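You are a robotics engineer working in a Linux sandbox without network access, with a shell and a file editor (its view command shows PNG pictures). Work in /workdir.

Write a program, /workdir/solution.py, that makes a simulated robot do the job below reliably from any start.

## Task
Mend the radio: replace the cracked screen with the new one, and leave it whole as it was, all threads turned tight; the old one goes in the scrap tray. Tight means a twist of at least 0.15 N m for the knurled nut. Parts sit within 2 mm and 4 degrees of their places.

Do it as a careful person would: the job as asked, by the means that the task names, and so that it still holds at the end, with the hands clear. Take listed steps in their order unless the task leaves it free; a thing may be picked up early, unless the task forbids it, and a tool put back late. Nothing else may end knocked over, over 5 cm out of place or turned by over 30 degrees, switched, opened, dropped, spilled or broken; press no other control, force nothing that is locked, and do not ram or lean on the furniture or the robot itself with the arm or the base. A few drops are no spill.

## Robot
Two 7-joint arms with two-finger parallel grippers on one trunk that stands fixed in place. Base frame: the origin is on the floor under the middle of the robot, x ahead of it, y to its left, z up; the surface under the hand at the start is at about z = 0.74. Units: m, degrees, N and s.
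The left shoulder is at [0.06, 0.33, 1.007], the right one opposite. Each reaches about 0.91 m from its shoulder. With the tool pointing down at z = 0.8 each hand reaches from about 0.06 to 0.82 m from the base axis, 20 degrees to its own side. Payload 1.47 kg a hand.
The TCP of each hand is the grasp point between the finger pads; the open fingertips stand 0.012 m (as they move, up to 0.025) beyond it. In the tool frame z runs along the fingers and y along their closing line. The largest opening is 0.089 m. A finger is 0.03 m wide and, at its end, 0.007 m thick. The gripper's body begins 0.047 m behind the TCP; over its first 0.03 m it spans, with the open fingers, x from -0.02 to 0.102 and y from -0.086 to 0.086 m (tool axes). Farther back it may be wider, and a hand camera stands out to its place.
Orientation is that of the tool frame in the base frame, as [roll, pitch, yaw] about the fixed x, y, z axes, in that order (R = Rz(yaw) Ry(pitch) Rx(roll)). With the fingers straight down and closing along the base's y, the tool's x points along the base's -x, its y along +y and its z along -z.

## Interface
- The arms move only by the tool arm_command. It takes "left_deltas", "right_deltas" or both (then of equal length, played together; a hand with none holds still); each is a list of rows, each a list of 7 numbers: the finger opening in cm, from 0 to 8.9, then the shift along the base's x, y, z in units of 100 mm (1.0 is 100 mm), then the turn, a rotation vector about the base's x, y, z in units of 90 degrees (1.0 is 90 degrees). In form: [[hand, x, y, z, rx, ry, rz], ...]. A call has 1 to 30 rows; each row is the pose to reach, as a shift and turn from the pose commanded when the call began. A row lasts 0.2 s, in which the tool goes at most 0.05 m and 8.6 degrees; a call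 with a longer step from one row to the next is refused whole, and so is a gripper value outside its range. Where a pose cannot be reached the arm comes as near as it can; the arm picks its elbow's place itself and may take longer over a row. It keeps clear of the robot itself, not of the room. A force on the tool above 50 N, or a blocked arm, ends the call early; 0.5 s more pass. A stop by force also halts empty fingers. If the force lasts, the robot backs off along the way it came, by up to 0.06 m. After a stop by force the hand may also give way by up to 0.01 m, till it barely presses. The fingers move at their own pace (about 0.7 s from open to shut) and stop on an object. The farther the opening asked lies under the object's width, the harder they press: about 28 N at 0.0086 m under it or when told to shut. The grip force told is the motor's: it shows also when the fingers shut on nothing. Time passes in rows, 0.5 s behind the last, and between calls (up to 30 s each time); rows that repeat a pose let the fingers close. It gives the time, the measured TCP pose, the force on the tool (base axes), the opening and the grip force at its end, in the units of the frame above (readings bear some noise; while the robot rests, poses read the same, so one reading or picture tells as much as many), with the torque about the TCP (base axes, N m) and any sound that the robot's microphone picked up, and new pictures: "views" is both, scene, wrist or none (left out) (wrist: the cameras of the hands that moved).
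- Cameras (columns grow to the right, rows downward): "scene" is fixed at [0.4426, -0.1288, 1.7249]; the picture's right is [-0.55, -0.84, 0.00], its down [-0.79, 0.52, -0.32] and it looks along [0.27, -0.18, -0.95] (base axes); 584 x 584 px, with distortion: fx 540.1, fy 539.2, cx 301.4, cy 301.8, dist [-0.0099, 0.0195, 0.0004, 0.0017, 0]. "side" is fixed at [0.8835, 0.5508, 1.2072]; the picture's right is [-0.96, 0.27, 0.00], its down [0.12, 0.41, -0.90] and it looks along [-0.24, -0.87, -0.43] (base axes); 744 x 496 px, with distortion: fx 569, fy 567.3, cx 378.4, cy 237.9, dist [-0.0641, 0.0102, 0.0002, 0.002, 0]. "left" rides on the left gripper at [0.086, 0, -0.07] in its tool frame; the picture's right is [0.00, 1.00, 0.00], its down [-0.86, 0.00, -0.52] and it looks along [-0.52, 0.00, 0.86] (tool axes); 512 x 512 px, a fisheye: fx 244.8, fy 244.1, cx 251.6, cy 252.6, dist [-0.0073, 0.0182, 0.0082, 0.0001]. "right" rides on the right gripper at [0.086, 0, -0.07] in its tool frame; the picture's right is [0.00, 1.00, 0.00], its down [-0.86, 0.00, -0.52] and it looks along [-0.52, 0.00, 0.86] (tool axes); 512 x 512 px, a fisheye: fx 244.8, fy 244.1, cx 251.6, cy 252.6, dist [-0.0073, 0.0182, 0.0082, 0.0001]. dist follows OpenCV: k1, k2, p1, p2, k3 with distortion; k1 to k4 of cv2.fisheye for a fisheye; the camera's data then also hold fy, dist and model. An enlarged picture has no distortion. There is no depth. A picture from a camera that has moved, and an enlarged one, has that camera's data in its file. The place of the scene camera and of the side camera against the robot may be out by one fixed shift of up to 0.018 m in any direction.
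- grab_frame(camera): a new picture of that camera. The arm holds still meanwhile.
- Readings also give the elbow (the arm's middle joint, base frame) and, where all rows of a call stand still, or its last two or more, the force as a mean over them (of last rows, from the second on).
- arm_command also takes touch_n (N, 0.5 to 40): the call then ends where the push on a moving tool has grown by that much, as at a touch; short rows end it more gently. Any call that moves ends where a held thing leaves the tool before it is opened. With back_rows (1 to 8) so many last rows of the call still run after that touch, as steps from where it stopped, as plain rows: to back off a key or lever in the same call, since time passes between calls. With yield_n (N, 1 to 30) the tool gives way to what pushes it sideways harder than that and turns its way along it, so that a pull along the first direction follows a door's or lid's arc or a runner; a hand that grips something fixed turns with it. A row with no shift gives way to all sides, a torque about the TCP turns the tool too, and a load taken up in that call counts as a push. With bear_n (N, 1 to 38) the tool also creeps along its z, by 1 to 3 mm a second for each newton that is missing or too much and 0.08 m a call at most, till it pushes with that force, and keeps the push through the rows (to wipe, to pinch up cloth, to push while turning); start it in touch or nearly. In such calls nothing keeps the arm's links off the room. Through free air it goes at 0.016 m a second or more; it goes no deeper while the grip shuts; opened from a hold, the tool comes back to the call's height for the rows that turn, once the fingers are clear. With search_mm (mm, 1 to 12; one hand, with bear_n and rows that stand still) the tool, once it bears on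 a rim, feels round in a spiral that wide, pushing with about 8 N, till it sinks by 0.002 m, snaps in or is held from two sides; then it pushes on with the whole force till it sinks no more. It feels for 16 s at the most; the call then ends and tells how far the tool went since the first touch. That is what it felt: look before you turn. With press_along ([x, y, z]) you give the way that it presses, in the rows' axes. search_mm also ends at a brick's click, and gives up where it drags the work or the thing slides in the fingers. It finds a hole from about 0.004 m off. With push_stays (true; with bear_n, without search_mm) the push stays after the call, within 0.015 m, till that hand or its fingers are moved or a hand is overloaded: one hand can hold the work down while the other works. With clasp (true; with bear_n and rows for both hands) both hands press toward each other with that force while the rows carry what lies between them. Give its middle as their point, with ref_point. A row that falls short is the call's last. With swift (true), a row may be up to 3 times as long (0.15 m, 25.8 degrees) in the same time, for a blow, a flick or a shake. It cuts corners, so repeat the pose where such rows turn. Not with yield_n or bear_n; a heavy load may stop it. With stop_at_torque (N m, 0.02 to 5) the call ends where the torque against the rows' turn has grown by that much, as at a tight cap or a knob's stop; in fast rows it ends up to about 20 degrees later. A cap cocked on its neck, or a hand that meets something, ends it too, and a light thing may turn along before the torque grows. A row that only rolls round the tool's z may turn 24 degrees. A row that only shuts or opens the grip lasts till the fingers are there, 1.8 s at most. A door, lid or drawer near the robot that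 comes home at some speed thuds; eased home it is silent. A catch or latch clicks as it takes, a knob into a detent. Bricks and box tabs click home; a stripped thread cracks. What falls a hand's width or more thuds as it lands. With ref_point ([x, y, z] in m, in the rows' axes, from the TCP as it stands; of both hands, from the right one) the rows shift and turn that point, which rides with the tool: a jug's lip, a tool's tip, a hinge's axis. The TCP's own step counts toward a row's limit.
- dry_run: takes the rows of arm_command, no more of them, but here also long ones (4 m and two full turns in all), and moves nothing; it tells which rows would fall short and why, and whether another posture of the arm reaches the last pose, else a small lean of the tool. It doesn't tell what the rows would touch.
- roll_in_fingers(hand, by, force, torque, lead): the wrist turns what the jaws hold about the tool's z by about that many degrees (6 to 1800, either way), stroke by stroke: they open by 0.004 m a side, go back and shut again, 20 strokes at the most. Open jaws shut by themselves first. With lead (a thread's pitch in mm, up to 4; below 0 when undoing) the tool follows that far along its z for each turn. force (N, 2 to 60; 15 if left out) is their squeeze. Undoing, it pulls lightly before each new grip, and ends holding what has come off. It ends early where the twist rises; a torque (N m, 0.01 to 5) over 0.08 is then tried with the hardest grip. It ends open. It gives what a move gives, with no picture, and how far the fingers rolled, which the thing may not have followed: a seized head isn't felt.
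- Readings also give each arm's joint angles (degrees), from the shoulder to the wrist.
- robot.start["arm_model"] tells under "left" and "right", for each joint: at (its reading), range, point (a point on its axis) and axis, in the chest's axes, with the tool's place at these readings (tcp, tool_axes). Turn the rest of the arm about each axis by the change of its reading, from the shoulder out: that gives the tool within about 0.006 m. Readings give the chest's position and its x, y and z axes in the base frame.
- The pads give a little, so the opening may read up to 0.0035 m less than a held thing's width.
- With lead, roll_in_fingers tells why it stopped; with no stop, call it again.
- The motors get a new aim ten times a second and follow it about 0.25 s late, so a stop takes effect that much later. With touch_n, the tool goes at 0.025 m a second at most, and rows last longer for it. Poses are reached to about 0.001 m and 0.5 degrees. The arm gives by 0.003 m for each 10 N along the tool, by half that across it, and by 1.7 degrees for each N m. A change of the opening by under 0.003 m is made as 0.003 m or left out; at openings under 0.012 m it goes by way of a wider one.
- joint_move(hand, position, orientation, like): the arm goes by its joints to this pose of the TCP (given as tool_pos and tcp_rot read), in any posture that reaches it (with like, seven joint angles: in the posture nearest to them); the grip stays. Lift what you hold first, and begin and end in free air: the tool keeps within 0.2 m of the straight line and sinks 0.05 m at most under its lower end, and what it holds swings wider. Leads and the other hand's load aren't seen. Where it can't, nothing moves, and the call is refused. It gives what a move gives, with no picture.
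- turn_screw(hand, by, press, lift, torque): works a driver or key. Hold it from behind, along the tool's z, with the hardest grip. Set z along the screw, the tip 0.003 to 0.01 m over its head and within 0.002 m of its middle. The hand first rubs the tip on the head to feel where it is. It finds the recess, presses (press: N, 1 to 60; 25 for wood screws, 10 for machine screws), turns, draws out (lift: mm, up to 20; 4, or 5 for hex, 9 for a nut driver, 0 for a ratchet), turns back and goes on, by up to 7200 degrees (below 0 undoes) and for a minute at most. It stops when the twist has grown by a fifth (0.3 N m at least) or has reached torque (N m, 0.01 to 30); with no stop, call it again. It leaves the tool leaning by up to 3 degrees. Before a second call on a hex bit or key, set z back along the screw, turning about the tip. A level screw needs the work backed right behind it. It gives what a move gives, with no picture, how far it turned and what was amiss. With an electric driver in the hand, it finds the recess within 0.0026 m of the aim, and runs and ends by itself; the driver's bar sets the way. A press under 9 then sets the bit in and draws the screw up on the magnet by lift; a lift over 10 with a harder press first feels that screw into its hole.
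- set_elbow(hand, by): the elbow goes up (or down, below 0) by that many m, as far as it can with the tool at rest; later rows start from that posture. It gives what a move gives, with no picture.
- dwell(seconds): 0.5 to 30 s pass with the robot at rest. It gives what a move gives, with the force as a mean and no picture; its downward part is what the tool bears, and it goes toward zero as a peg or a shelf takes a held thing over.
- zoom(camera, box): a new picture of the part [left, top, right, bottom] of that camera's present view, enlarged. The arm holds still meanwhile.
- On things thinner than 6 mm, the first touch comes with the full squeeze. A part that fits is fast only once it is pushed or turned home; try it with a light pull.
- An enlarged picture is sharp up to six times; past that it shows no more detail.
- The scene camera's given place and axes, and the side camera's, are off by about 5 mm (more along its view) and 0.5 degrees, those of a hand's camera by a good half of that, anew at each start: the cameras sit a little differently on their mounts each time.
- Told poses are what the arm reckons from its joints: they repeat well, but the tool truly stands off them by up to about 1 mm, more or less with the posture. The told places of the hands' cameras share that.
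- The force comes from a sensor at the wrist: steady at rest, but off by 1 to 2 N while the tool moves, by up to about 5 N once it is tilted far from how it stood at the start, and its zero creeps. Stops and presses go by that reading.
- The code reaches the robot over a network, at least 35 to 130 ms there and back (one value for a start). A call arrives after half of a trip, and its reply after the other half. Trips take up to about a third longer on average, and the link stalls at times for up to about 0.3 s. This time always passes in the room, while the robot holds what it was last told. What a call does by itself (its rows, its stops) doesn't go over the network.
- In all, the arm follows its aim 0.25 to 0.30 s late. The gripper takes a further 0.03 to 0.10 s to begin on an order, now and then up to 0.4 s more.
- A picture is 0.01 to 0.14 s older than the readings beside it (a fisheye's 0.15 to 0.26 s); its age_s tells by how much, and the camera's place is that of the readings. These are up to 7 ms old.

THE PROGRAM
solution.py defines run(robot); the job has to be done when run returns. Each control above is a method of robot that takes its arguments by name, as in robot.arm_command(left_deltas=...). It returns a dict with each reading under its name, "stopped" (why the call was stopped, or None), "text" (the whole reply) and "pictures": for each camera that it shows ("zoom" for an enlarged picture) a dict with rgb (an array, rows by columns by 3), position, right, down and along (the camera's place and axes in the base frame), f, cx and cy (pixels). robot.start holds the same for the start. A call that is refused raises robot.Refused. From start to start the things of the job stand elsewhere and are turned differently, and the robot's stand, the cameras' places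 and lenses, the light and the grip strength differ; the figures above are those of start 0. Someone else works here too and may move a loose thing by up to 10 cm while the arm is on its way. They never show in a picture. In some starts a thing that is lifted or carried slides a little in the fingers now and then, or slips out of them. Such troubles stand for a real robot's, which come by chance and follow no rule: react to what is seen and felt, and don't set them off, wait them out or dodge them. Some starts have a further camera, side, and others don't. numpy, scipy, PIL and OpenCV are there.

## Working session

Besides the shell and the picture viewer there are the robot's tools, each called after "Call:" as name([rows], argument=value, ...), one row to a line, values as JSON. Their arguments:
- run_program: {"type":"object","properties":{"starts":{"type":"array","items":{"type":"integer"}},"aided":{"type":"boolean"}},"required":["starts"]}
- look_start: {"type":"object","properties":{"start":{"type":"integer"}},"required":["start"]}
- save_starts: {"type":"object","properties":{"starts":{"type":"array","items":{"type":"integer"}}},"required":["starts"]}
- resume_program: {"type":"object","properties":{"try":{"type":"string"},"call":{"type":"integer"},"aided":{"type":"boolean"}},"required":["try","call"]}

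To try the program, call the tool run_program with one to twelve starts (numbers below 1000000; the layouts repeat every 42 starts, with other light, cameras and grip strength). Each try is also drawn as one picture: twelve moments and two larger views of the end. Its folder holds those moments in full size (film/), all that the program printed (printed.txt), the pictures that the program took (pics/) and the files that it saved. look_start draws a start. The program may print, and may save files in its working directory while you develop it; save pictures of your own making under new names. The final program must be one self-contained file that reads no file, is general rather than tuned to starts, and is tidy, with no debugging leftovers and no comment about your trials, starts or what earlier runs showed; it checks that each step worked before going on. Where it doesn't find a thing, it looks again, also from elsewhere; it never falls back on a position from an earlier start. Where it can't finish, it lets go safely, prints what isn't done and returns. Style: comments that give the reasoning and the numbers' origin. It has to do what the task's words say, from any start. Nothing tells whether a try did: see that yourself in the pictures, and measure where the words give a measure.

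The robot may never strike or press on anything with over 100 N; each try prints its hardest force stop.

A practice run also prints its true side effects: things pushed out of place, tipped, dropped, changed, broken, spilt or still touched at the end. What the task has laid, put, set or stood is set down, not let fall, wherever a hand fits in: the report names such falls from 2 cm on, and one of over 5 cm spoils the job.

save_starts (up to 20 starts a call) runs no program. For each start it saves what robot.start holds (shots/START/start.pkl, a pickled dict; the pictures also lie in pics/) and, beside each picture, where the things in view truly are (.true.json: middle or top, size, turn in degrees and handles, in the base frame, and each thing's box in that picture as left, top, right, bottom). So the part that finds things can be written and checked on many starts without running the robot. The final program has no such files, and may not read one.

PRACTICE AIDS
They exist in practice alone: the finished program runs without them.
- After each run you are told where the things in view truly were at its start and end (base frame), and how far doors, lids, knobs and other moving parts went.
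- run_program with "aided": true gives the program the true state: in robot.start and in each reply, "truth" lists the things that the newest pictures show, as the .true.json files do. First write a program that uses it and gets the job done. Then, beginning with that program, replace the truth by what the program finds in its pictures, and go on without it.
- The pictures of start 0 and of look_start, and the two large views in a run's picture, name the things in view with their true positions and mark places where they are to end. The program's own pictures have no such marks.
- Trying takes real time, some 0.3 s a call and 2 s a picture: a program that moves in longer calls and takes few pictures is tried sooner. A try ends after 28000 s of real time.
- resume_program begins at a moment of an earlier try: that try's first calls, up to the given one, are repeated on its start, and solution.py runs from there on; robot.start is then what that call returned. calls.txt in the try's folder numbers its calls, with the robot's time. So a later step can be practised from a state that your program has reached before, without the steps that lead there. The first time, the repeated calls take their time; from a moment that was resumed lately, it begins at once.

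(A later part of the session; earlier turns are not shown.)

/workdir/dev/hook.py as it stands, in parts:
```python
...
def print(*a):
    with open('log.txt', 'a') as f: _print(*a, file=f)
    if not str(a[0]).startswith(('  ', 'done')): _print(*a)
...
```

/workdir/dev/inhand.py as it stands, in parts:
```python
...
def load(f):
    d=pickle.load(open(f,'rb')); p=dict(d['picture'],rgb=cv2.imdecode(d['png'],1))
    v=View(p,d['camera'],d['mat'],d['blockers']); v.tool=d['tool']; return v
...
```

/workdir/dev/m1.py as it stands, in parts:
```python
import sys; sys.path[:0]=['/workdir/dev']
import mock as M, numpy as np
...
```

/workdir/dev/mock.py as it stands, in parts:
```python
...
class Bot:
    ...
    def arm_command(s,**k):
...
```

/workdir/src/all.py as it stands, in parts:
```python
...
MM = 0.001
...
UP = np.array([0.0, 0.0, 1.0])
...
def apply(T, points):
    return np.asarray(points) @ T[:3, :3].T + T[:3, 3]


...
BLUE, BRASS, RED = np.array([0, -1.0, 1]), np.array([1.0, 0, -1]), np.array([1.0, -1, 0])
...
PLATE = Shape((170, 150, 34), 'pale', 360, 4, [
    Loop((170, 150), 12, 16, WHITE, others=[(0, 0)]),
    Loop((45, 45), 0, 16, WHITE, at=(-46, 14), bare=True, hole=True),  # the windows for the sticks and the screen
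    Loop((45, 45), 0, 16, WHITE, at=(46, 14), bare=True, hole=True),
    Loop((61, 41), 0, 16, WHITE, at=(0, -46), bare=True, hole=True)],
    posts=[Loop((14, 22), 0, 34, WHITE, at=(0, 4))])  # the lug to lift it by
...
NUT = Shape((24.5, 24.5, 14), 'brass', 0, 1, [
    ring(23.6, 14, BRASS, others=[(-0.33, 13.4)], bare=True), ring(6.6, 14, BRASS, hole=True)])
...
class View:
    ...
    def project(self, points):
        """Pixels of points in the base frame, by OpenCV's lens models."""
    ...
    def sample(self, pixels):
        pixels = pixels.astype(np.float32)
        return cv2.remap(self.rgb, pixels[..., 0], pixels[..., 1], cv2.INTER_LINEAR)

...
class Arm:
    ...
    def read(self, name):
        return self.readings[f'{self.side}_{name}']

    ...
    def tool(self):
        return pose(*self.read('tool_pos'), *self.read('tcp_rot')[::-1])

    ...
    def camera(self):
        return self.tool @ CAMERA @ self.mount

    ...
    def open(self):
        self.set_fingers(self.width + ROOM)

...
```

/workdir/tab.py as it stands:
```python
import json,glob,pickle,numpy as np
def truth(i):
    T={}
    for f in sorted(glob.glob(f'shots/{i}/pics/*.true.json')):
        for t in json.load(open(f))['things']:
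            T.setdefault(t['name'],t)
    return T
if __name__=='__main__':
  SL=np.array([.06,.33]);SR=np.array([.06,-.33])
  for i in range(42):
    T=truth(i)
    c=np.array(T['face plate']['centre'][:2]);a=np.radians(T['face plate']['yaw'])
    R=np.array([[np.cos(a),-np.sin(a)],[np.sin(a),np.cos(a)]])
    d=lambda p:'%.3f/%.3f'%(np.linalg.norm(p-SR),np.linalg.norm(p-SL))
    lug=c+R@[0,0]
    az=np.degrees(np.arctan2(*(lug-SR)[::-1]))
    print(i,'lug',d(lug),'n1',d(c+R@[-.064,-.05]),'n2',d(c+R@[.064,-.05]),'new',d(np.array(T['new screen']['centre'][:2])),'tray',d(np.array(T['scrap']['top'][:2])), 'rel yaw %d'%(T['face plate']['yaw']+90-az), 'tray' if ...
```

```bash
cd /workdir && ls runs/ | tail -20; cat lg.py; python lg.py 022_start11 338 356 260; echo; python lg.py 022_start37 320 340 260
```

```text
012_start0
013_start0
014_start0
015_start0
016_start0
017_start0
018_start0
018_start11
019_start0
020_start0
020_start1
020_start11
020_start37
021_start0
022_start0
022_start10
022_start11
022_start22
022_start37
022_start5
import sys,re,os
f,a,b=sys.argv[1],int(sys.argv[2]),int(sys.argv[3]); n=0
for l in open(f'runs/{f}/log.txt' if os.path.exists(f'runs/{f}/log.txt') else f'runs/{f}/printed.txt'):
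    m=re.search(r'#(\d+)\]',l)
    if m: n=int(m.group(1))
    if a<=n<=b:
        l=re.sub(r'\s+',' ',l.strip()).replace('[ ','[').replace(' ]',']').replace('the commanded pose is now the measured one','').replace('(right hand)','').replace('-0. ','0 ').replace('. ',' ').replace('.]',']').replace("'",'').replace(', ',' ')
        print(l[:int(sys.argv[4]) if len(sys.argv)>4 else 260])
[574.1 #338] r move 10 [0 0 0 77.28 0 0 0] -> [644.8 5 843.9] [-180.0 -0.1 19.4] F [-0.3 0.1 -0.3] Mz 0.01 w 0.0248 g 28.1 j 31 48 -3 9 |
[574.1 #339] askew NUT measure_hold<pick (645.0 5.0 817.4 | 0.0 0.0 19.3) d (0.4 -0.7 2.0 | 0.0 0.0 -0.0) q 1.00 pic 339
[576.5 #340] r move 8 [0 34.2 -117.32 -0.44 0.03 -0.1 -7.32] -> [679.4 -112.8 844] [179.9 -0.2 12.0] F [-0.4 -0.1 -0.2] Mz 0.01 w 0.0248 g 27.8 j 24 44 -7 4 |
[576.5 #341] fit PLATE confirm<confirm_radio (664.8 -192.2 765.7 | 0.0 0.0 -138.1) d (0.3 -0.3 -0.1 | 0.0 0.0 0.0) q 0.96 pic 341
[576.5 #341] fit PLATE confirm<confirm_radio (664.8 -192.2 765.7 | 0.0 0.0 -138.1) d (0.3 -0.3 -0.1 | 0.0 0.0 0.0) q 0.96 pic 341
[578.1 #342] r move 4 [0 -0.44 0.21 0 0.02 0.04 0] -> [679.4 -112.8 843.9] [179.9 -0.2 12.0] F [-0.3 -0.1 -0.3] Mz 0.01 w 0.0248 g 27.6 j 24 44 -7 4 |
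[578.1 #343] askew NUT measure_hold<install (679.7 -112.9 817.6 | -0.1 -0.1 11.9) d (0.1 -0.0 0.1 | 0.0 0.0 0.0) q 1.00 pic 343
[579.6 #344] r move 4 [0 -0.29 0.2 0.03 0.02 0.04 -0] -> [678.6 -111.6 844] [179.9 -0.2 12.0] F [-0.3 0.0 0.0] Mz 0.01 w 0.0248 g 27.5 j 24 43 -7 4 |
[581.3 #345] r move 5 [0 0.04 -0.16 -21.09 0.02 0.04 -0] {touch_n: 4} -> [678.6 -112.4 822.8] [179.9 -0.2 12.0] F [-0.3 -0.1 -0.1] Mz 0.01 w 0.0248 g 27.7 j 24 45 -7 4 |
[582.9 #346] r move 9 [0 0 0 -17 0 0 -0] {touch_n: 3} -> [678.7 -112.4 817.9] [179.9 -0.1 12.0] F [-0.7 -0.2 0.7] Mz 0.01 w 0.0248 g 27.3 j 24 45 -7 4 | stopped in row 5 : TOUCH
[584.1 #347] r move 6 [0 0 0 -11.99 0 0 -0] {touch_n: 3} -> [678.5 -112.4 817.7] [179.9 -0.1 12.0] F [-0.7 -0.1 0.4] Mz 0.02 w 0.0248 g 28.2 j 24 45 -7 4 | stopped in row 3 : TOUCH
[599.6 #348] r insert 5 [0 0 0 0 0 0 0] {bear_n: 5 search_mm: 3 press_along: [0 0 -1]} -> [669.1 -112.8 812.4] [180.0 -0.4 13.9] F [-1.6 2.2 1.2] Mz 0.03 w 0.0237 g 28.0 j 24 43 -6 2 |
[600.6 #349] r set_fingers 1 [4.13 0 0 0 0 0 0] -> [669.8 -115.5 811.3] [179.5 -0.3 13.9] F [-0.2 0.1 -0.1] Mz 0.01 w 0.0407 g 0.0 j 24 44 -6 2 |
[601.6 #350] r move 2 [4.13 0 0 31.6 0 0 0] -> [670.1 -115.9 842.5] [179.5 -0.3 13.9] F [-0.4 -0.4 -0.3] Mz 0.01 w 0.0407 g 0.0 j 24 41 -6 3 |
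[601.6 #351] askew NUT confirm<install (669.2 -113.1 786.0 | 0.0 0.0 11.9) d (-9.8 1.1 -1.5 | 0.0 0.0 0.0) q 1.00 pic 351
screw the left nut on tight: the left nut does not sit in its seat
[603.4 #352] r move 5 [4.13 -27.82 -12.68 30 -0.11 0.38 5.48] -> [642.5 -128.7 872.4] [179.8 0.3 19.2] F [-0.3 -0.2 0.2] Mz 0.01 w 0.0407 g 0.1 j 23 33 -6 -2 |
[604.8 #353] r move 4 [4.13 -1.22 3.22 1.6 0.29 -0.22 0.18] -> [641 -125.6 874] [179.9 -0.1 19.4] F [-0.3 0.0 0.2] Mz 0.0 w 0.0407 g 0.1 j 23 33 -5 -2 |
[604.8 #354] recog NUT sight<look (648.5 -119.2 740.0 | 0.0 0.0 11.9) d (-31.3 -0.6 0.0 | 0.0 0.0 0.0) q 0.32 pic 354
[604.8 #354] recog NUT sight<look (655.4 -117.1 755.3 | 0.0 0.0 11.9) d (-24.1 0.1 0.3 | 0.0 0.0 0.0) q 0.40 pic 354
[604.8 #354] recog NUT sight<look (663.6 -114.6 773.6 | 0.0 0.0 11.9) d (-15.5 0.8 3.6 | 0.0 0.0 0.0) q 0.67 pic 354
[604.8 #354] recog NUT sight<look (669.3 -113.0 786.0 | 0.0 0.0 11.9) d (-9.7 1.2 1.0 | 0.0 0.0 0.0) q 0.93 pic 354
[604.8 #354] recog NUT sight<look (671.8 -112.3 791.7 | 0.0 0.0 11.9) d (-7.0 1.4 -8.3 | 0.0 0.0 -0.0) q 0.93 pic 354
[604.8 #354] askew NUT sight<look (669.5 -113.0 786.4 | 0.0 0.0 11.9) d (0.2 -0.0 0.4 | 0.0 0.0 -0.0) q 0.95 pic 354
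[604.8 #354] askew NUT sight<look (670.2 -112.8 788.1 | 0.0 0.0 11.9) d (-1.7 -0.2 -3.6 | 0.0 0.0 -0.0) q 0.95 pic 354
[604.8 #354] askew NUT sight<look (669.5 -112.9 786.4 | 0.3 -0.2 11.9) d (6.1 0.4 12.8 | 0.3 -0.2 -0.0) q 0.95 pic 354
[606.6 #355] r move 4 [4.13 -9.39 -0.82 16.38 0.02 0.04 0.22] -> [631.2 -126.4 890.5] [179.9 -0.1 19.4] F [-0.4 0.0 -0.1] Mz 0.0 w 0.0407 g 0.1 j 24 30 -5 -1 |
[606.6 #356] recog NUT sight<look (653.4 -118.3 740.1 | 0.0 0.0 11.9) d (-16.8 -2.0 0.1 | 0.0 0.0 -0.0) q 0.35 pic 356
[606.6 #356] recog NUT sight<look (658.7 -116.4 755.3 | 0.0 0.0 11.9) d (-11.3 -1.2 0.3 | 0.0 0.0 -0.0) q 0.45 pic 356
[606.6 #356] recog NUT sight<look (664.6 -114.4 772.3 | 0.0 0.0 11.9) d (-5.1 -0.5 2.3 | 0.0 0.0 -0.0) q 0.61 pic 356
[606.6 #356] recog NUT sight<look (669.4 -112.9 786.2 | 0.0 0.0 11.9) d (-0.0 -0.0 1.2 | 0.0 0.0 -0.0) q 0.95 pic 356
[606.6 #356] recog NUT sight<look (671.7 -112.1 793.0 | 0.0 0.0 11.9) d (2.4 0.3 -7.0 | 0.0 0.0 -0.0) q 0.94 pic 356
[606.6 #356] askew NUT sight<look (669.6 -112.9 786.6 | 0.0 0.0 11.9) d (0.1 0.0 0.4 | 0.0 0.0 -0.0) q 0.95 pic 356
[606.6 #356] askew NUT sight<look (670.5 -112.6 789.4 | 0.0 0.0 11.9) d (-1.3 -0.2 -3.5 | 0.0 0.0 -0.0) q 0.95 pic 356
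[606.6 #356] askew NUT sight<look (669.6 -112.8 786.5 | 0.3 -0.4 11.9) d (5.3 0.5 14.2 | 0.3 -0.4 -0.0) q 0.95 pic 356

[538.2 #320] r move 10 [0 0 0 76.42 0 0 0] -> [415.7 -74.5 844.5] [179.8 0.0 42.5] F [-0.2 0.6 -0.8] Mz -0.01 w 0.0247 g 27.7 j 2 5 33 -3 |
[538.2 #321] askew NUT measure_hold<pick (415.3 -75.1 817.1 | 0.0 0.0 12.4) d (-0.9 -0.1 0.6 | 0.0 0.0 0.0) q 1.00 pic 321
[540.6 #322] r move 8 [0 70.16 -94.49 -0.01 -0.16 -0.12 -14.66] -> [485.4 -168.8 844.8] [179.8 0.0 27.9] F [-0.2 0.4 -0.5] Mz 0.0 w 0.0247 g 28.2 j -4 8 25 -3 |
[540.6 #323] fit PLATE confirm<confirm_radio (532.6 -235.0 766.5 | 0.0 0.0 -92.2) d (-0.4 -0.1 0.2 | 0.0 0.0 0.0) q 1.00 pic 323
[540.6 #323] fit PLATE confirm<confirm_radio (532.6 -235.0 766.5 | 0.0 0.0 -92.2) d (-0.4 -0.1 0.2 | 0.0 0.0 0.0) q 1.00 pic 323
[542.2 #324] r move 4 [0 0.02 0.3 -0.24 0 0 0] -> [485.4 -168.7 844.8] [179.8 0.0 27.9] F [-0.3 0.5 -0.6] Mz 0.0 w 0.0247 g 27.9 j -4 8 25 -3 |
[542.2 #325] askew NUT measure_hold<install (485.1 -169.2 817.6 | 0.0 0.0 -2.2) d (0.1 0.1 0.2 | 0.0 0.0 -0.0) q 1.00 pic 325
[543.8 #326] r move 4 [0 -0.07 -0.02 -0.24 0 0 -0.01] -> [485.2 -168.7 843.5] [179.8 0.0 27.9] F [-0.1 0.5 -0.3] Mz 0.0 w 0.0247 g 27.3 j -3 8 25 -3 |
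[545.2 #327] r move 4 [0 0.09 0.01 -19.29 0 0 -0.01] {touch_n: 4} -> [485.5 -168.7 824.6] [179.8 0.0 27.9] F [-0.3 0.2 0.2] Mz 0.01 w 0.0247 g 28.0 j -3 10 24 -1 |
[546.8 #328] r move 9 [0 0 0 -17 0 0 0] {touch_n: 3} -> [485.5 -168.7 819.2] [179.8 0.0 27.9] F [-0.6 0.6 0.4] Mz 0.01 w 0.0247 g 27.6 j -3 11 24 -1 | stopped in row 5 : TOUCH
[548.0 #329] r move 6 [0 0 0 -11.64 0 0 0] {touch_n: 3} -> [485.4 -168.7 819.1] [179.8 0.0 27.9] F [-0.8 0.3 0.4] Mz 0.0 w 0.0247 g 28.1 j -3 11 24 -1 | stopped in row 3 : TOUCH
[555.1 #330] r insert 5 [0 0 0 0 0 0 0] {bear_n: 5 search_mm: 3 press_along: [0 0 -1]} -> [483.1 -170.8 814.1] [-179.8 -0.2 28.0] F [-0.4 0.4 -0.1] Mz -0.01 w 0.0247 g 27.8 j -3 11 24 -2 | stopped in row 5 : it sank and bears again or is held from two sides; 
[556.1 #331] r set_fingers 1 [4.13 0 0 0 0 0 0] -> [483.1 -170.8 814.1] [-179.8 -0.2 28.0] F [-0.3 0.1 -0.2] Mz 0.0 w 0.0415 g 0.1 j -3 11 24 -2 |
[557.1 #332] r move 2 [4.13 0 0 29.9 0 0 0] -> [482.7 -170.2 843.5] [-179.7 -0.2 28.0] F [-0.3 0.2 -0.5] Mz 0.01 w 0.0415 g 0.1 j -4 7 24 -4 |
[557.1 #333] askew NUT confirm<install (482.4 -170.9 787.1 | 0.0 0.0 -2.2) d (-2.7 -1.9 -1.3 | 0.0 0.0 -0.0) q 1.00 pic 333
screw the left nut on tight: the left nut does not sit in its seat
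[558.9 #334] r move 5 [4.13 -35.36 -12.5 30 -0.26 0.1 -7.28] -> [447.6 -182.8 873.3] [-180.0 -0.3 20.7] F [-0.7 0.1 -0.3] Mz -0.01 w 0.0415 g 0.0 j -4 -3 25 -1 |
[558.9 #335] recog NUT sight<look (464.6 -176.9 740.2 | 0.0 0.0 -2.2) d (-20.2 -8.5 0.2 | 0.0 0.0 -0.0) q 0.28 pic 335
[558.9 #335] recog NUT sight<look (470.5 -175.0 755.1 | 0.0 0.0 -2.2) d (-14.4 -6.5 0.1 | 0.0 0.0 -0.0) q 0.33 pic 335
[558.9 #335] recog NUT sight<look (480.6 -171.4 780.8 | 0.0 0.0 -2.2) d (-4.5 -2.5 10.8 | 0.0 0.0 -0.0) q 0.84 pic 335
[558.9 #335] recog NUT sight<look (483.0 -170.6 787.1 | 0.0 0.0 -2.2) d (-2.1 -1.5 2.1 | 0.0 0.0 -0.0) q 0.97 pic 335
[558.9 #335] recog NUT sight<look (484.8 -170.0 791.5 | 0.0 0.0 -2.2) d (-0.3 -0.9 -8.5 | 0.0 0.0 -0.0) q 0.94 pic 335
[558.9 #335] askew NUT sight<look (483.1 -170.6 787.4 | 0.0 0.0 -2.2) d (0.1 0.0 0.3 | 0.0 0.0 -0.0) q 0.97 pic 335
[558.9 #335] askew NUT sight<look (483.4 -170.5 788.1 | 0.0 0.0 -2.2) d (-1.4 -0.5 -3.4 | 0.0 0.0 -0.0) q 0.95 pic 335
[558.9 #335] askew NUT sight<look (482.7 -170.7 786.3 | 0.0 0.0 -2.2) d (2.1 0.8 5.5 | 0.0 0.0 -0.0) q 0.97 pic 335
[560.7 #336] r move 4 [4.13 -2.02 -1.52 17.58 -0.03 0.08 -0.07] -> [445.9 -184.4 891.5] [-180.0 -0.2 20.7] F [-0.3 0.3 -0.5] Mz -0.01 w 0.0415 g 0.0 j -4 -5 24 -2 |
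[560.7 #337] recog NUT sight<look (467.2 -175.7 740.2 | 0.0 0.0 -2.2) d (-15.7 -5.8 0.2 | 0.0 0.0 -0.0) q 0.26 pic 337
[560.7 #337] recog NUT sight<look (472.3 -174.3 755.1 | 0.0 0.0 -2.2) d (-10.6 -4.2 0.1 | 0.0 0.0 -0.0) q 0.38 pic 337
[560.7 #337] recog NUT sight<look (480.4 -171.7 778.9 | 0.0 0.0 -2.2) d (-2.7 -1.2 8.9 | 0.0 0.0 -0.0) q 0.81 pic 337
[560.7 #337] recog NUT sight<look (483.1 -170.8 787.1 | 0.0 0.0 -2.2) d (-0.0 -0.2 2.1 | 0.0 0.0 -0.0) q 1.00 pic 337
[560.7 #337] recog NUT sight<look (484.6 -170.3 791.7 | 0.0 0.0 -2.2) d (1.5 0.3 -8.3 | 0.0 0.0 -0.0) q 1.00 pic 337
[560.7 #337] askew NUT sight<look (483.2 -170.8 787.4 | 0.0 0.0 -2.2) d (0.1 0.0 0.3 | 0.0 0.0 -0.0) q 1.00 pic 337
[560.7 #337] askew NUT sight<look (483.4 -170.7 788.2 | 0.0 0.0 -2.2) d (-1.2 -0.4 -3.5 | 0.0 0.0 -0.0) q 1.00 pic 337
[560.7 #337] askew NUT sight<look (482.7 -170.9 785.8 | 0.0 0.0 -2.2) d (2.3 0.8 6.9 | 0.0 0.0 -0.0) q 1.00 pic 337
[562.9 #338] r move 6 [4.13 72.16 -53.42 30.59 -0.02 0.06 -9.3] -> [518.2 -238.1 922.1] [179.9 0.2 11.4] F [-0.1 0.3 -0.6] Mz -0.01 w 0.0415 g 0.0 j -8 2 20 1 |
[562.9 #339] recog PLATE sight<look (531.9 -236.1 766.3 | 0.0 0.0 -91.5) d (1.0 -0.7 0.3 | 0.0 0.0 0.7) q 0.99 pic 339
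[564.9 #340] r move 6 [4.13 -34.4 67.27 -78.03 0.05 -0.05 9.23] -> [483.1 -171.1 843.7] [179.9 -0.1 20.4] F [-0.2 0.6 -0.2] Mz 0.01 w 0.0415 g 0.0 j -3 7 23 3 |
```

```bash
cd /workdir && ls dev; cat dev/inhand.py; cat dev/mock.py
```

```text
a_vision_old.py
col.py
col2.py
crack.py
e1.py
e10.py
e11.py
e12.py
e13.py
e2.py
e3.py
e4.py
e5.py
e6.py
e7.py
e8.py
e9.py
geo.py
geo2.py
geo3.py
geo4.py
geo5.py
geo6.py
hook.py
inhand.py
lib0.py
m1.py
mock.py
mount.pkl
nutfit.py
ortho.py
scores.py
scores2.py
sl.sh
t1.py
import sys,re,pickle,glob; sys.path[:0]=['/workdir/src']
import numpy as np, cv2
import a_vision as S
from a_vision import *
np.set_printoptions(precision=2,suppress=True,linewidth=200)
def load(f):
    d=pickle.load(open(f,'rb')); p=dict(d['picture'],rgb=cv2.imdecode(d['png'],1))
    v=View(p,d['camera'],d['mat'],d['blockers']); v.tool=d['tool']; return v
def P(s):
    a=[float(x) for x in s.replace('|','').split()]; return pose(*np.array(a[:3])/1000,a[5],a[4],a[3])
if __name__=='__main__':
  for run in sorted(glob.glob('runs/020_*')):
    seen=set()
    for l in open(run+'/printed.txt'):
        m=re.search(r'fit (\w+) take_hold \(([^)]*)\) d \(([^)]*)\) q (\S+) pic (\d+)',l)
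        if not m or m[5] in seen: continue
        seen.add(m[5]); v=load(f'{run}/v{int(m[5]):04d}.pkl'); T0=P(m[2])@inv(P(m[3])); sh=getattr(S,m[1])
        out=[]
        shapes=[sh] if m[1]!='NUT' else [Shape((24.5,24.5,14),'brass',0,1,[ring(D,14,BRASS,bare=True),ring(h,14,BRASS,hole=True)]) for D,h in ((24,6.6),(23.8,6.6),(23.6,6.6))]
        for s in shapes:
            T,q=fit(v,s,T0,(4,4,4,0,0,4),(3,2,1,.6)); out.append('%s q%.2f'%(((T-T0)[:3,3]@v.tool[:3,:3]*1000*[1,1,-1]),q))
        print(run[-7:],m[1],m[5],'  '.join(out))
"""Ideal-world stand-in to check the job's logic, reach and parking on all layouts."""
import sys,pickle,importlib,traceback; sys.path[:0]=['/workdir','/workdir/src']
import numpy as np, cv2
import all as S
from all import pose,inv,MM,yaw_of,wrap,moved,apply
apart=lambda A,B:(S.distance(A,B),S.angle(A,B))
from tab import truth
from scipy.spatial.transform import Rotation
class Refused(Exception): pass
class Bot:
    Refused=Refused
    def __init__(s,i):
        s.start=pickle.load(open(f'/workdir/shots/{i}/start.pkl','rb')); s.st=dict(s.start); T=truth(i); s.notes=[]; s.t=0
        R=pose(*T['face plate']['centre'][:2],.74,T['face plate']['yaw'])
        s.th={'body':[S.BODY,R,0],'plate':[S.PLATE,R@pose(0,0,.026),.0141],'frame':[S.FRAME,R@pose(0,-.046,.026),.045],'old':[S.SCREEN,R@pose(0,-.046,.021),.0318],
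          'n0':[S.NUT,R@pose(-.064,-.05,.042),.024],'n1':[S.NUT,R@pose(.064,-.05,.042),.024],'new':[S.SCREEN,pose(*T['new screen']['centre'][:2],.74,T['new screen']['yaw']),.0318],
          'tray':[S.TRAY,pose(*T['scrap']['top'][:2],.74,T.get('scrap tray',{}).get('yaw',0)),0]}
        s.first={k:v[1].copy() for k,v in s.th.items()}
        s.thread={'n0':0,'n1':0}; s.held={'left':None,'right':None}; s.path=[]; s.maxtilt=0; s.used=set()
        s.T={h:pose(*s.st[h+'_tool_pos'],*s.st[h+'_tcp_rot'][::-1]) for h in s.held}; s.j={h:s.st[h+'_joint angles'][6] for h in s.held}
    def wid(s,h):
        n,H=s.held[h]; return np.linalg.norm(inv(H)[:2,1]*{'plate':(.0141,.022),'frame':(.065,.045),'old':(.052,.0318),'new':(.052,.0318)}.get(n,(.0243,.0243)))
    def floor(s,n,P):
        loc=(inv(s.th['body'][1])@P)[:3,3]
        if np.hypot(*loc[:2])<.1: return .74+{'n0':.0475,'n1':.0475,'plate':.026,'frame':.026}.get(n,.021)
        return .744 if apart(P,s.th['tray'][1])[0]<.05 else .74
    def arm_command(s,**k):
        h='left' if 'left_deltas' in k else 'right'; rows=np.array(k[h+'_deltas']); assert 1<=len(rows)<=30; sg=1 if h=='left' else -1
        sh=np.array([.06,.33*sg,1.007]); az=lambda T:np.degrees(np.arctan2(T[1,3]-sh[1],T[0,3]-sh[0]))
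        T0=s.T[h]; stop=None; F=0; M=0; s.t+=.6
        for r in rows:
            assert 0<=r[0]<=8.9; s.t+=.2
            T=moved(T0,r[1:4]/10,r[4:]*90); P=s.T[h]; d,a=apart(P,T)
            assert d<=.05 and (a<=8.6 or (d<1e-9 and a<=24 and abs(T[:3,2]-P[:3,2]).max()<1e-6)),(d,a)
            dy=wrap(yaw_of(T)-yaw_of(P)); s.j[h]+=sg*(dy*.92-(az(T)-az(P)))
            if abs(s.j[h])>172: s.notes.append('j7 %s %.0f'%(h,s.j[h]))
            v=sh-apply(T,[0,0,-.247]); ax=v@T[:3,2]; st=np.hypot(ax,np.sqrt(v@v-ax*ax)-.076)
            if st>.645: s.notes.append('stretch %s %.3f'%(h,st))
            if s.held[h]:
                n,H=s.held[h]
                if n in s.thread and s.thread[n] is not None:
                    s.thread[n]+=dy; s.th[n][1][2,3]=.782+np.clip(s.thread[n],0,2100)/360e3
                    if s.thread[n]>2300: s.thread[n]=None; s.held[h]=(n,inv(T)@s.th[n][1])
                    elif s.thread[n]<0:
                        M=.25; s.thread[n]=0
                        if 'stop_at_torque' in k: stop='torque'
                    elif T[2,3]>T0[2,3]+.002: F=-4
                else:
                    Q=T@H; f=s.floor(n,Q)
                    if Q[2,3]<f and 'touch_n' in k: T=moved(T,[0,0,f-Q[2,3]]); stop="row's line"
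                    s.th[n][1]=T@H
                    if n in s.thread and Q[2,3]<f and f>.78 and dy<-5: s.thread[n]=2160
                    s.maxtilt=max(s.maxtilt,np.degrees(np.arccos(min(1,-T[2,2])))); s.used.add(h)
            s.T[h]=T; s.path.append((h,T[:3,3].copy(),s.held[h] and s.held[h][0]))
            if r[0]<1 and not s.held[h]:
                tip=apply(T,[0,0,.024]); c=[(np.linalg.norm(tip-apply(P,[0,0,{'plate':.02,'old':.008,'new':.008}.get(n,.004)])),n) for n,(_,P,w) in s.th.items() if w and not(n=='old' and apart(P,s.th['frame'][1])[0]<.01)]
                if min(c)[0]<.012: s.held[h]=(min(c)[1],inv(T)@s.th[min(c)[1]][1])
            elif r[0]>1: s.held[h]=None
            if stop: break
        e=Rotation.from_matrix(s.T[h][:3,:3]).as_euler('xyz',degrees=True)
        s.st.update({'stopped':stop,'text':'','clock':s.t,h+'_tool_pos':list(s.T[h][:3,3]),h+'_tcp_rot':list(e),h+'_ft_force':[0,0,F],h+'_moment':[0,0,M],h+'_grip_width':s.wid(h) if s.held[h] else rows[-1][0]/100,h+'_joint angles':[0]*6+[s.j[h]]})
        return dict(s.st)
    def grab_frame(s,camera): return {'pictures':{camera:dict(s.start['pictures'][camera],fake=True)}}
    def zoom(s,camera,box):
        if max(box[2]-box[0],box[3]-box[1])>400 : s.notes.append('wide')
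        return {'pictures':{'zoom':dict(s.start['pictures'][camera],fake=True)}}
B=None
def fit(view,shape,T,loose=None,spans=None):
    c=[(apart(P,T)[0],n) for n,(sh,P,_) in B.th.items() if sh is shape]
    return (1.0,shape.nearest(B.th[min(c)[1]][1].copy(),T)) if min(c)[0]<.015 else (.1,T.copy())
S.fit=fit
S.candidates=lambda view,shape,z,centre,half,count=3:[(.8,P.copy()) for sh,P,_ in B.th.values() if sh is shape and abs(P[2,3]-z)<.003 and (abs(P[:2,3]-centre)<half).all()]
S.camera_seat=lambda *a:(np.eye(4),1)
if hasattr(S,'cracked'): S.cracked=lambda view,T:apart(T,B.th['old'][1])[0]<.01
nm=S.Job.note_mat; S.Job.note_mat=lambda s,v:v if v.picture.get('fake') else nm(s,v)
init=S.Job.__init__
def _i(s,r): init(s,r); B.job=s
S.Job.__init__=_i
if __name__=='__main__':
  ims=[]
  for i in map(int,sys.argv[1:]) if len(sys.argv)>1 else range(42):
    B=Bot(i); out=[]; S.print=lambda *a:out.append(' '.join(a))
    try: S.run(B)
    except Exception: out.append(traceback.format_exc())
    ok=all(apart(B.th[n][1],B.first[n])[0]<.001 for n in('plate','frame')) and apart(B.th['new'][1],B.first['old'])[0]<.001 and apart(B.th['old'][1],B.first['tray'])[0]<.03 and B.thread=={'n0':0,'n1':0}
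    print(i,'OK' if ok else 'FAIL','t %.0f'%B.t,'tilt %.0f'%B.maxtilt,B.used,sorted(set(B.notes))[-3:],[o for o in out if not o.startswith('done')][:3],flush=True)
    G=S.grid((.6,-.1),(.4,.65),.74,.003); v=S.View(B.start['pictures']['scene']); im=np.clip(v.sample(v.project(G))[...,::-1]*1.5,0,255).astype(np.uint8).copy()
    m=cv2.resize(B.job.mat.astype(np.uint8),im.shape[1::-1]); im[m>0]=im[m>0]*.5+[0,60,0]
    px=lambda p:tuple(np.round((p[1::-1]-G[0,0,1::-1])/.003).astype(int))
    for (h,p,n),(h2,q,_) in zip(B.path,B.path[1:]):
        if h==h2 and p[2]<.93: cv2.line(im,px(p),px(q),(0,255,255) if n else (255,128,0) if h=='right' else (255,0,255))
    pl=[p for h,p,n in B.path if n=='plate' and p[2]<.79]
    if pl: cv2.circle(im,px(pl[0]),int(.113/.003),(255,255,255))
    im=im[::-1,::-1].copy(); cv2.putText(im,str(i),(5,20),0,.7,(0,0,255),2); ims.append(im)
  for k in range(0,len(ims),15):
    g=ims[k:k+15]; g+=[g[0]*0]*(15-len(g)); cv2.imwrite('/workdir/v/mock%d.png'%(k//15),np.vstack([np.hstack(g[j:j+3]) for j in range(0,15,3)]))
```

```bash
cd /workdir && cat > dev/nutpics.py <<'EOF'
import sys,re,glob; sys.path[:0]=['/workdir/dev']
from inhand import *
ims=[]
for run in sorted(glob.glob('runs/022_*')):
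    L=open(run+'/printed.txt').read().split('\n')
    for i,l in enumerate(L):
        m=re.search(r'askew NUT measure_hold<install \(([^)]*)\).*pic (\d+)',l)
        if m:
            v=load(f'{run}/v{int(m[2]):04d}.pkl'); im=v.picture['rgb'][...,::-1].copy()
            srch=any('r insert' in x for x in L[i:i+8])
            cv2.putText(im,f'{run[-7:]} {m[2]} {srch}',(5,25),0,.8,(0,0,255),2); ims.append(im); print(run,m[2],srch,im.shape)
ims=[cv2.resize(i,(400,400)) for i in ims]; ims+=[ims[0]*0]*(-len(ims)%4)
cv2.imwrite('v/m.png',np.vstack([np.hstack(ims[j:j+4]) for j in range(0,len(ims),4)]))
EOF
python dev/nutpics.py
```

```text
runs/022_start10 316 False (512, 512, 3)
runs/022_start10 396 False (512, 512, 3)
runs/022_start11 343 True (512, 512, 3)
runs/022_start11 416 True (512, 512, 3)
runs/022_start11 496 True (512, 512, 3)
runs/022_start22 328 True (512, 512, 3)
runs/022_start22 404 True (512, 512, 3)
runs/022_start37 325 True (512, 512, 3)
runs/022_start37 405 False (512, 512, 3)
runs/022_start5 285 True (512, 512, 3)
runs/022_start5 361 True (512, 512, 3)
```

View /workdir/v/m.png

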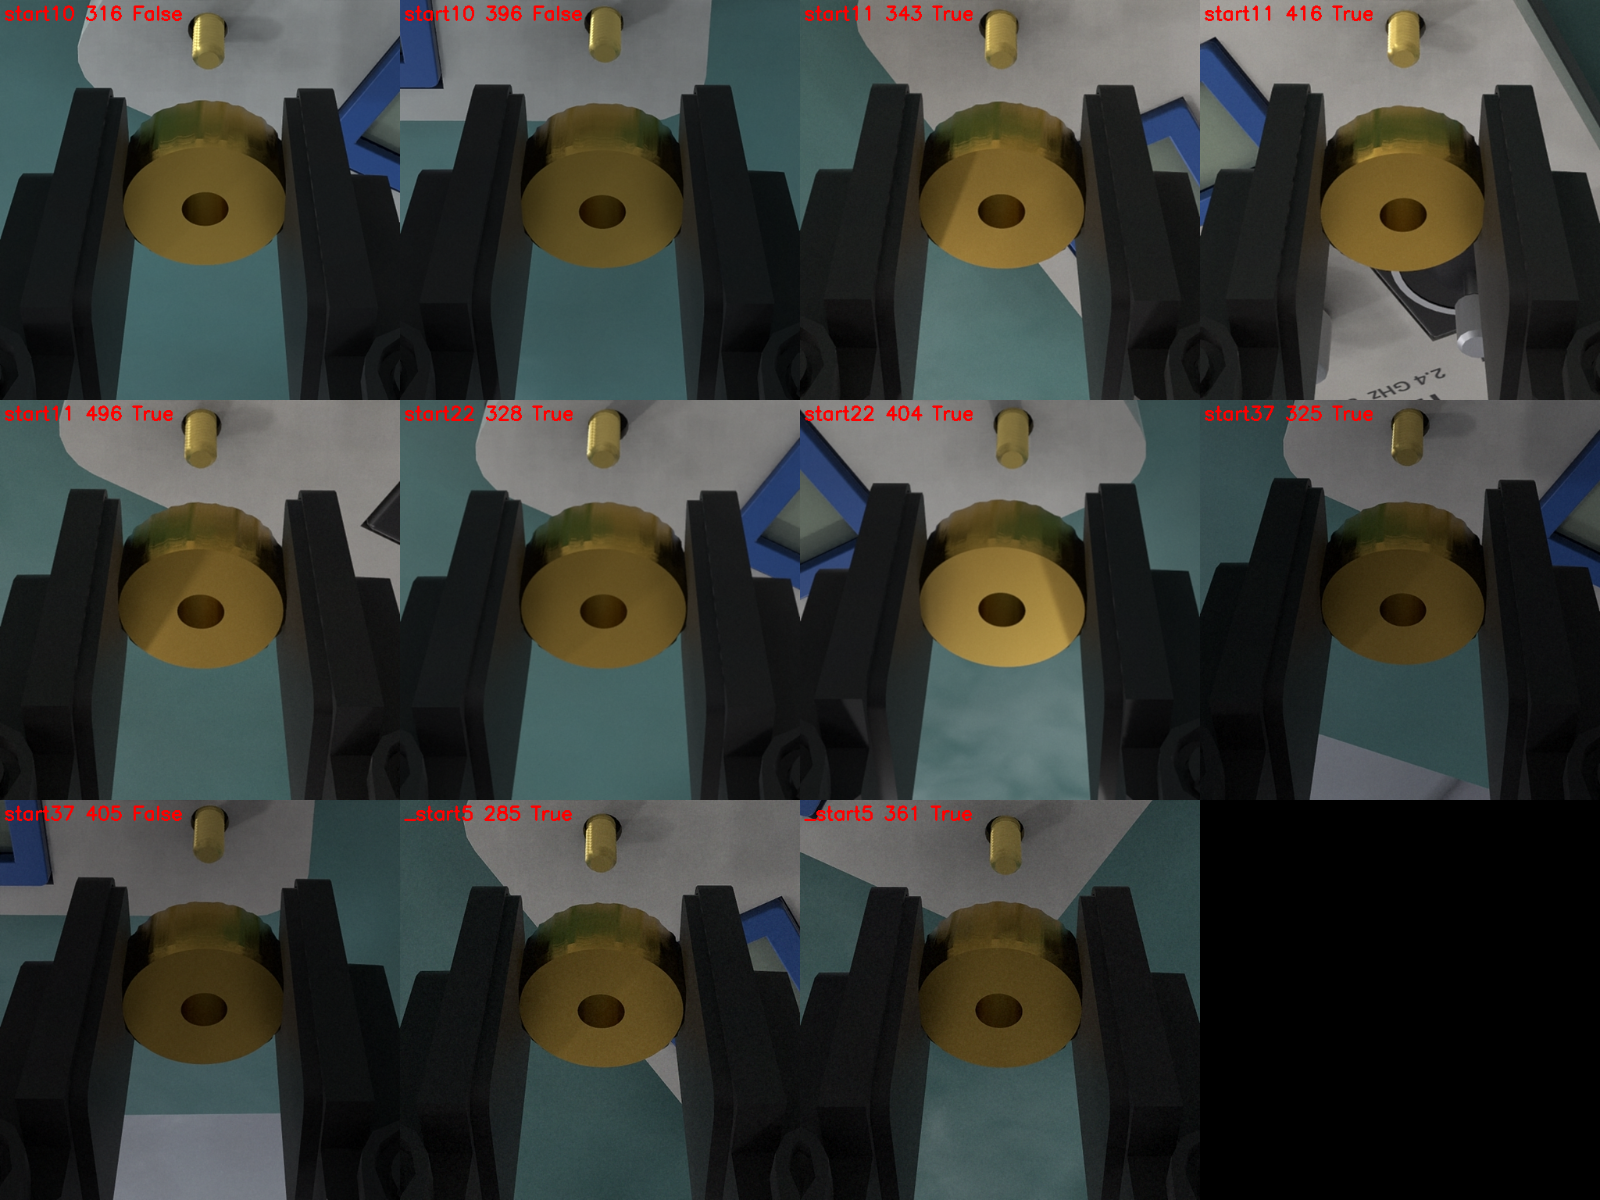

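```bash
cd /workdir && cp solution.py old/solution_022_dev.py && cat > solution.py <<'EOF'
import numpy as np, pickle
np.set_printoptions(precision=2, suppress=True)
def run(robot):
    st = dict(robot.start)
    def P(): return np.array(st['right_tool_pos']) * 1000
    def cmd(rows, **k):
        r = robot.arm_command(right_deltas=[[0, *(np.array(x) / 100).tolist(), 0, 0, 0] for x in rows], **k); st.update(r); return r
    def to(T, n=1, rest=2, **k):
        d = T - P(); return cmd([d * (i + 1) / n for i in range(n)] + [d] * rest, **k)
    p0 = P(); print('start', p0)
    for dx, dy in [(0, 0)] + [(x, y) for x in (-1.6, -0.8, 0, 0.8, 1.6) for y in (-1.6, -0.8, 0, 0.8, 1.6)]:
        cmd([(0, 0, 0)], bear_n=1) if False else None
        up = p0 + [dx, dy, 2.5]
        to(np.r_[P()[:2], up[2]], 2, 0)
        to(up); a = P()
        r = cmd([(0, 0, -2 * (i + 1)) for i in range(5)], touch_n=3)
        print((dx, dy), 'hover', a - p0, 'end', P() - p0, st['right_ft_force'], bool(r['stopped']))
EOF
```

```text
(no output)
```

Call:
resume_program(try="022_start11", call=347)

```text
start 11: the program ran to its end; ended at 687 s after 78 calls; force stops 0; side effects: rr nut0 is still touched; picture: runs/023_start11/film.png
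truly, at the start (base frame, m): radio body middle [0.678, -0.206, 0.773], turned -138.0 degrees; new screen middle [0.773, -0.007, 0.749], turned -36.0 degrees; screen frame middle [0.634, -0.157, 0.775], turned -138.0 degrees; face plate middle [0.665, -0.192, 0.783], turned -138.0 degrees; knurled nut middle [0.679, -0.112, 0.789], turned -138.0 degrees; knurled nut middle [0.584, -0.197, 0.789], turned -138.0 degrees; cracked screen middle [0.634, -0.157, 0.77], turned -138.0 degrees; scrap top [0.717, 0.262, 0.744], turned -96.0 degrees
truly, at the end (base frame, m): radio body middle [0.68, -0.203, 0.773], turned -138.0 degrees; new screen middle [0.637, -0.154, 0.77], turned -138.0 degrees; screen frame middle [0.637, -0.154, 0.775], turned -138.0 degrees; face plate middle [0.667, -0.188, 0.783], turned -138.0 degrees; knurled nut middle [0.682, -0.108, 0.795], turned -60.0 degrees; knurled nut middle [0.471, -0.229, 0.747], turned -46.0 degrees; cracked screen middle [0.716, 0.262, 0.753], turned 174.0 degrees; scrap top [0.717, 0.262, 0.744], turned -96.0 degrees; leaflet middle [0.998, -0.189, 0.873], turned -90.0 degrees; scrap tray middle [0.717, 0.262, 0.752], turned -96.0 degrees
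start [ 678.6 -112.5  817.6]
(0, 0) hover [ 0.  -0.1  2.2] end [-0.1  0.2 -0.1] [-0.8, -0.1, 0.4] True
(-1.6, -1.6) hover [-1.2 -0.6  3. ] end [-1.8 -0.5 -4.6] [-0.1, 0.3, -1.9] True
(-1.6, -0.8) hover [-2.5 -0.9  1.9] end [-2.3 -0.7 -4.5] [-0.1, 0.0, 0.4] True
(-1.6, 0) hover [-1.1  2.2  3.5] end [-0.5  3.6 -0.9] [0.2, 1.9, -3.9] True
(-1.6, 0.8) hover [-1.1  0.9  2.6] end [-0.4  1.8 -0.8] [0.3, 2.2, -4.1] True
(-1.6, 1.6) hover [-2.2  1.9  2.1] end [-2.3  3.9 -3.6] [-0.1, 2.0, -3.5] True
(-0.8, -1.6) hover [-1.2 -0.5  3.1] end [-0.5  0.1 -0.1] [-0.1, 2.5, -3.4] True
(-0.8, -0.8) hover [-1.2 -1.5  2.8] end [ 0.1  0.  -2.3] [0.1, 2.5, -3.5] True
(-0.8, 0) hover [-0.9 -0.2  2.8] end [-1.2  2.4 -3.5] [-0.1, 2.1, -3.6] True
(-0.8, 0.8) hover [-1.   0.7  2.3] end [-0.8  2.8 -2.8] [0.1, 2.1, -3.9] True
(-0.8, 1.6) hover [-1.   1.5  3.3] end [-1.   3.8 -3.2] [0.0, 2.4, -3.2] True
(0, -1.6) hover [ 0.2 -0.9  3.3] end [ 0.6 -0.2  0.9] [0.1, 2.5, -4.0] True
(0, -0.8) hover [ 0.1 -1.   1.7] end [ 1.1  0.  -2. ] [0.1, 2.9, -3.3] True
(0, 0) hover [ 0.1 -0.5  2.7] end [ 0.2  1.9 -3.7] [-0.4, 2.3, -3.7] True
(0, 0.8) hover [0.2 0.  2.1] end [ 0.   2.3 -4.6] [0.0, 2.1, 0.3] False
(0, 1.6) hover [0.1 1.2 2.3] end [ 0.7  3.9 -4.7] [0.3, 2.4, -0.9] True
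(0.8, -1.6) hover [ 1.1 -0.7  3. ] end [ 1.6  0.3 -0.6] [0.1, 2.5, -3.9] True
(0.8, -0.8) hover [ 0.8 -1.7  2.5] end [ 0.5  1.1 -4.5] [-0.3, 2.2, -3.0] True
(0.8, 0) hover [1.1 0.3 2.8] end [ 0.3  2.8 -4. ] [0.3, 2.4, -3.6] True
(0.8, 0.8) hover [0.7 0.9 2.6] end [ 0.4  3.3 -4. ] [0.1, 2.8, -2.8] True
(0.8, 1.6) hover [1.1 1.1 2.4] end [ 0.5  3.5 -4.5] [0.2, 2.2, -3.5] True
(1.6, -1.6) hover [ 2.2 -0.7  3.7] end [ 3.1  0.7 -0.2] [0.3, 2.8, -3.5] True
(1.6, -0.8) hover [ 1.5 -1.1  2.3] end [ 1.6  1.7 -4.6] [0.0, 2.5, -0.6] True
(1.6, 0) hover [2.3 0.3 3.8] end [ 2.2  2.6 -2.4] [0.1, 2.3, -3.9] True
(1.6, 0.8) hover [1.  1.  2.8] end [ 0.6  3.4 -4.1] [0.2, 2.7, -3.3] True
(1.6, 1.6) hover [1.7 1.3 2.5] end [ 1.5  3.9 -4.5] [-0.6, 2.7, -0.4] False
```

```bash
cd /workdir && cat > dev/stud.py <<'EOF'
import sys,re,glob; sys.path[:0]=['/workdir/dev']
from inhand import *
from scipy.optimize import least_squares
def sil(eye,c,prof):
    """silhouette points+normals (3D) of a solid of revolution: far arc of outermost level, and sides"""
    d=c[:2]-eye[:2]; a0=np.arctan2(d[1],d[0]); pts=[];ns=[]
    for a in a0+np.radians(np.linspace(-85,85,18)):
        n=np.array([np.cos(a),np.sin(a),0]); L=[c+n*r*MM+UP*z*MM for r,z in prof]
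        pts.append(max(L,key=lambda p:(p-eye)@n/abs((p-eye)[2]))); ns.append(n)
    for s in (-1,1):
        a=a0+s*np.radians(92); n=np.array([np.cos(a),np.sin(a),0])
        for z in np.linspace(-6,-2,5): pts.append(c+n*prof[0][0]*MM+UP*z*MM); ns.append(n)
    return np.array(pts),np.array(ns)
def studfit(v,c,prof):
    c=c.copy()
    for span in (25,10,5):
        p,n=sil(v.camera[:3,3],c,prof); px=v.project(p); al=v.project(p+np.cross(UP,n)*MM)-px; out=v.project(p+n*MM)-px
        al[18:]=v.project(p[18:]+UP*MM)-px[18:]
        ac=al[:,::-1]*[1,-1]/norm(al,axis=1,keepdims=True); ac*=np.sign((ac*out).sum(1))[:,None]
        st=np.arange(-span,span+.1,.25); pr=(v.sample(px[:,None]+ac[:,None]*st[:,None])*BRASS).sum(-1)
        f=pr[:,:-8]-pr[:,8:]; fo=px+ac*st[4:-4][f.argmax(1)][:,None]
        r=least_squares(lambda x:((v.project(p+np.r_[x,0]*MM)-fo)*ac).sum(1),[0,0],loss='soft_l1'); c[:2]+=r.x*MM
    return c,r.fun,fo
ims=[]
for run in sorted(glob.glob('runs/022_*')):
    L=open(run+'/printed.txt').read().split('\n')
    for i,l in enumerate(L):
        m=re.search(r'askew NUT measure_hold<install \(([^)]*)\).*pic (\d+)',l)
        if m:
            v=load(f'{run}/v{int(m[2]):04d}.pkl'); N=P(m[1])
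            pl=P([re.search(r'fit PLATE confirm<confirm_radio \(([^)]*)\)',x)[1] for x in L[i-4:i] if 'confirm_radio' in x][-1])
            c0=min((apply(pl,[x,-.05,.026]) for x in(-.064,.064)),key=lambda p:norm(p[:2]-N[:2,3]))
            srch=any('r insert' in x for x in L[i:i+8])
            touch=[re.search(r'-> \[([^\]]*)\]',x)[1] for x in L[i:i+8] if 'touch_n' in x][-1]; touch=np.array(touch.split(),float)/1000
            c1=c0.copy(); c1[2]=.792
            c,res,fo=studfit(v,c1,[(3,-1.2),(1.8,0)])
            R=v.tool[:3,:3]; nut=N[:3,3]+touch-v.tool[:3,3]
            print(run[-7:],m[2],srch,'plate z %.1f'%(pl[2,3]*1e3),'stud-platestud',((c-c0)@R)[:2]*1e3,'nut@touch - stud',((nut-c)@R)[:2]*1e3,'-platestud',((nut-c0)@R)[:2]*1e3,'nut z %.1f'%(nut[2]*1e3),'rms %.2f'%res.std(), 'mean %.2f'%res.mean())
            im=v.picture['rgb'][...,::-1].copy(); o=(v.project(c)-[50,75]).astype(int); o=np.maximum(o,0)
            im=cv2.resize(im[o[1]:o[1]+100,o[0]:o[0]+100],None,fx=4,fy=4,interpolation=cv2.INTER_CUBIC)
            for q in v.project(sil(v.camera[:3,3],c,[(3,-1.2),(1.8,0)])[0]): cv2.circle(im,tuple(np.round((q-o+.5)*4-.5).astype(int)),1,(0,0,255),-1)
            ims.append(im)
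ims+=[ims[0]*0]*(-len(ims)%4)
cv2.imwrite('v/m.png',np.vstack([np.hstack(ims[j:j+4]) for j in range(0,len(ims),4)]))
EOF
python dev/stud.py
```

```text
start10 316 False plate z 766.2 stud-platestud [-0.3   0.43] nut@touch - stud [ 0.13 -0.54] -platestud [-0.16 -0.11] nut z 787.8 rms 0.36 mean -0.13
start10 396 False plate z 766.0 stud-platestud [-0.57  0.23] nut@touch - stud [0.38 0.27] -platestud [-0.19  0.5 ] nut z 787.8 rms 0.32 mean -0.01
start11 343 True plate z 765.7 stud-platestud [-0.63  0.49] nut@touch - stud [ 0.33 -0.29] -platestud [-0.29  0.2 ] nut z 791.4 rms 0.34 mean 0.10
start11 416 True plate z 766.0 stud-platestud [-0.25 -0.03] nut@touch - stud [1.1  0.33] -platestud [0.86 0.3 ] nut z 791.6 rms 0.83 mean 0.32
start11 496 True plate z 765.7 stud-platestud [-0.34  0.04] nut@touch - stud [-0.08 -0.06] -platestud [-0.41 -0.02] nut z 790.6 rms 0.48 mean 0.02
start22 328 True plate z 765.6 stud-platestud [-0.76 -0.69] nut@touch - stud [0.81 0.51] -platestud [ 0.04 -0.18] nut z 792.2 rms 0.36 mean 0.04
start22 404 True plate z 765.8 stud-platestud [-0.87  0.28] nut@touch - stud [0.41 0.29] -platestud [-0.46  0.58] nut z 791.1 rms 0.83 mean 0.17
start37 325 True plate z 766.5 stud-platestud [-1.12 -0.22] nut@touch - stud [1.1  0.29] -platestud [-0.03  0.06] nut z 791.9 rms 0.33 mean -0.15
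start37 405 False plate z 766.2 stud-platestud [-1.05  0.12] nut@touch - stud [1.05 0.49] -platestud [0.   0.61] nut z 787.2 rms 0.44 mean -0.11
_start5 285 True plate z 766.3 stud-platestud [-1.28 -0.45] nut@touch - stud [1.23 0.29] -platestud [-0.05 -0.16] nut z 792.3 rms 0.25 mean -0.06
_start5 361 True plate z 765.8 stud-platestud [-1.3  0.4] nut@touch - stud [ 1.7  -0.62] -platestud [ 0.4  -0.22] nut z 792.1 rms 0.43 mean -0.01
```

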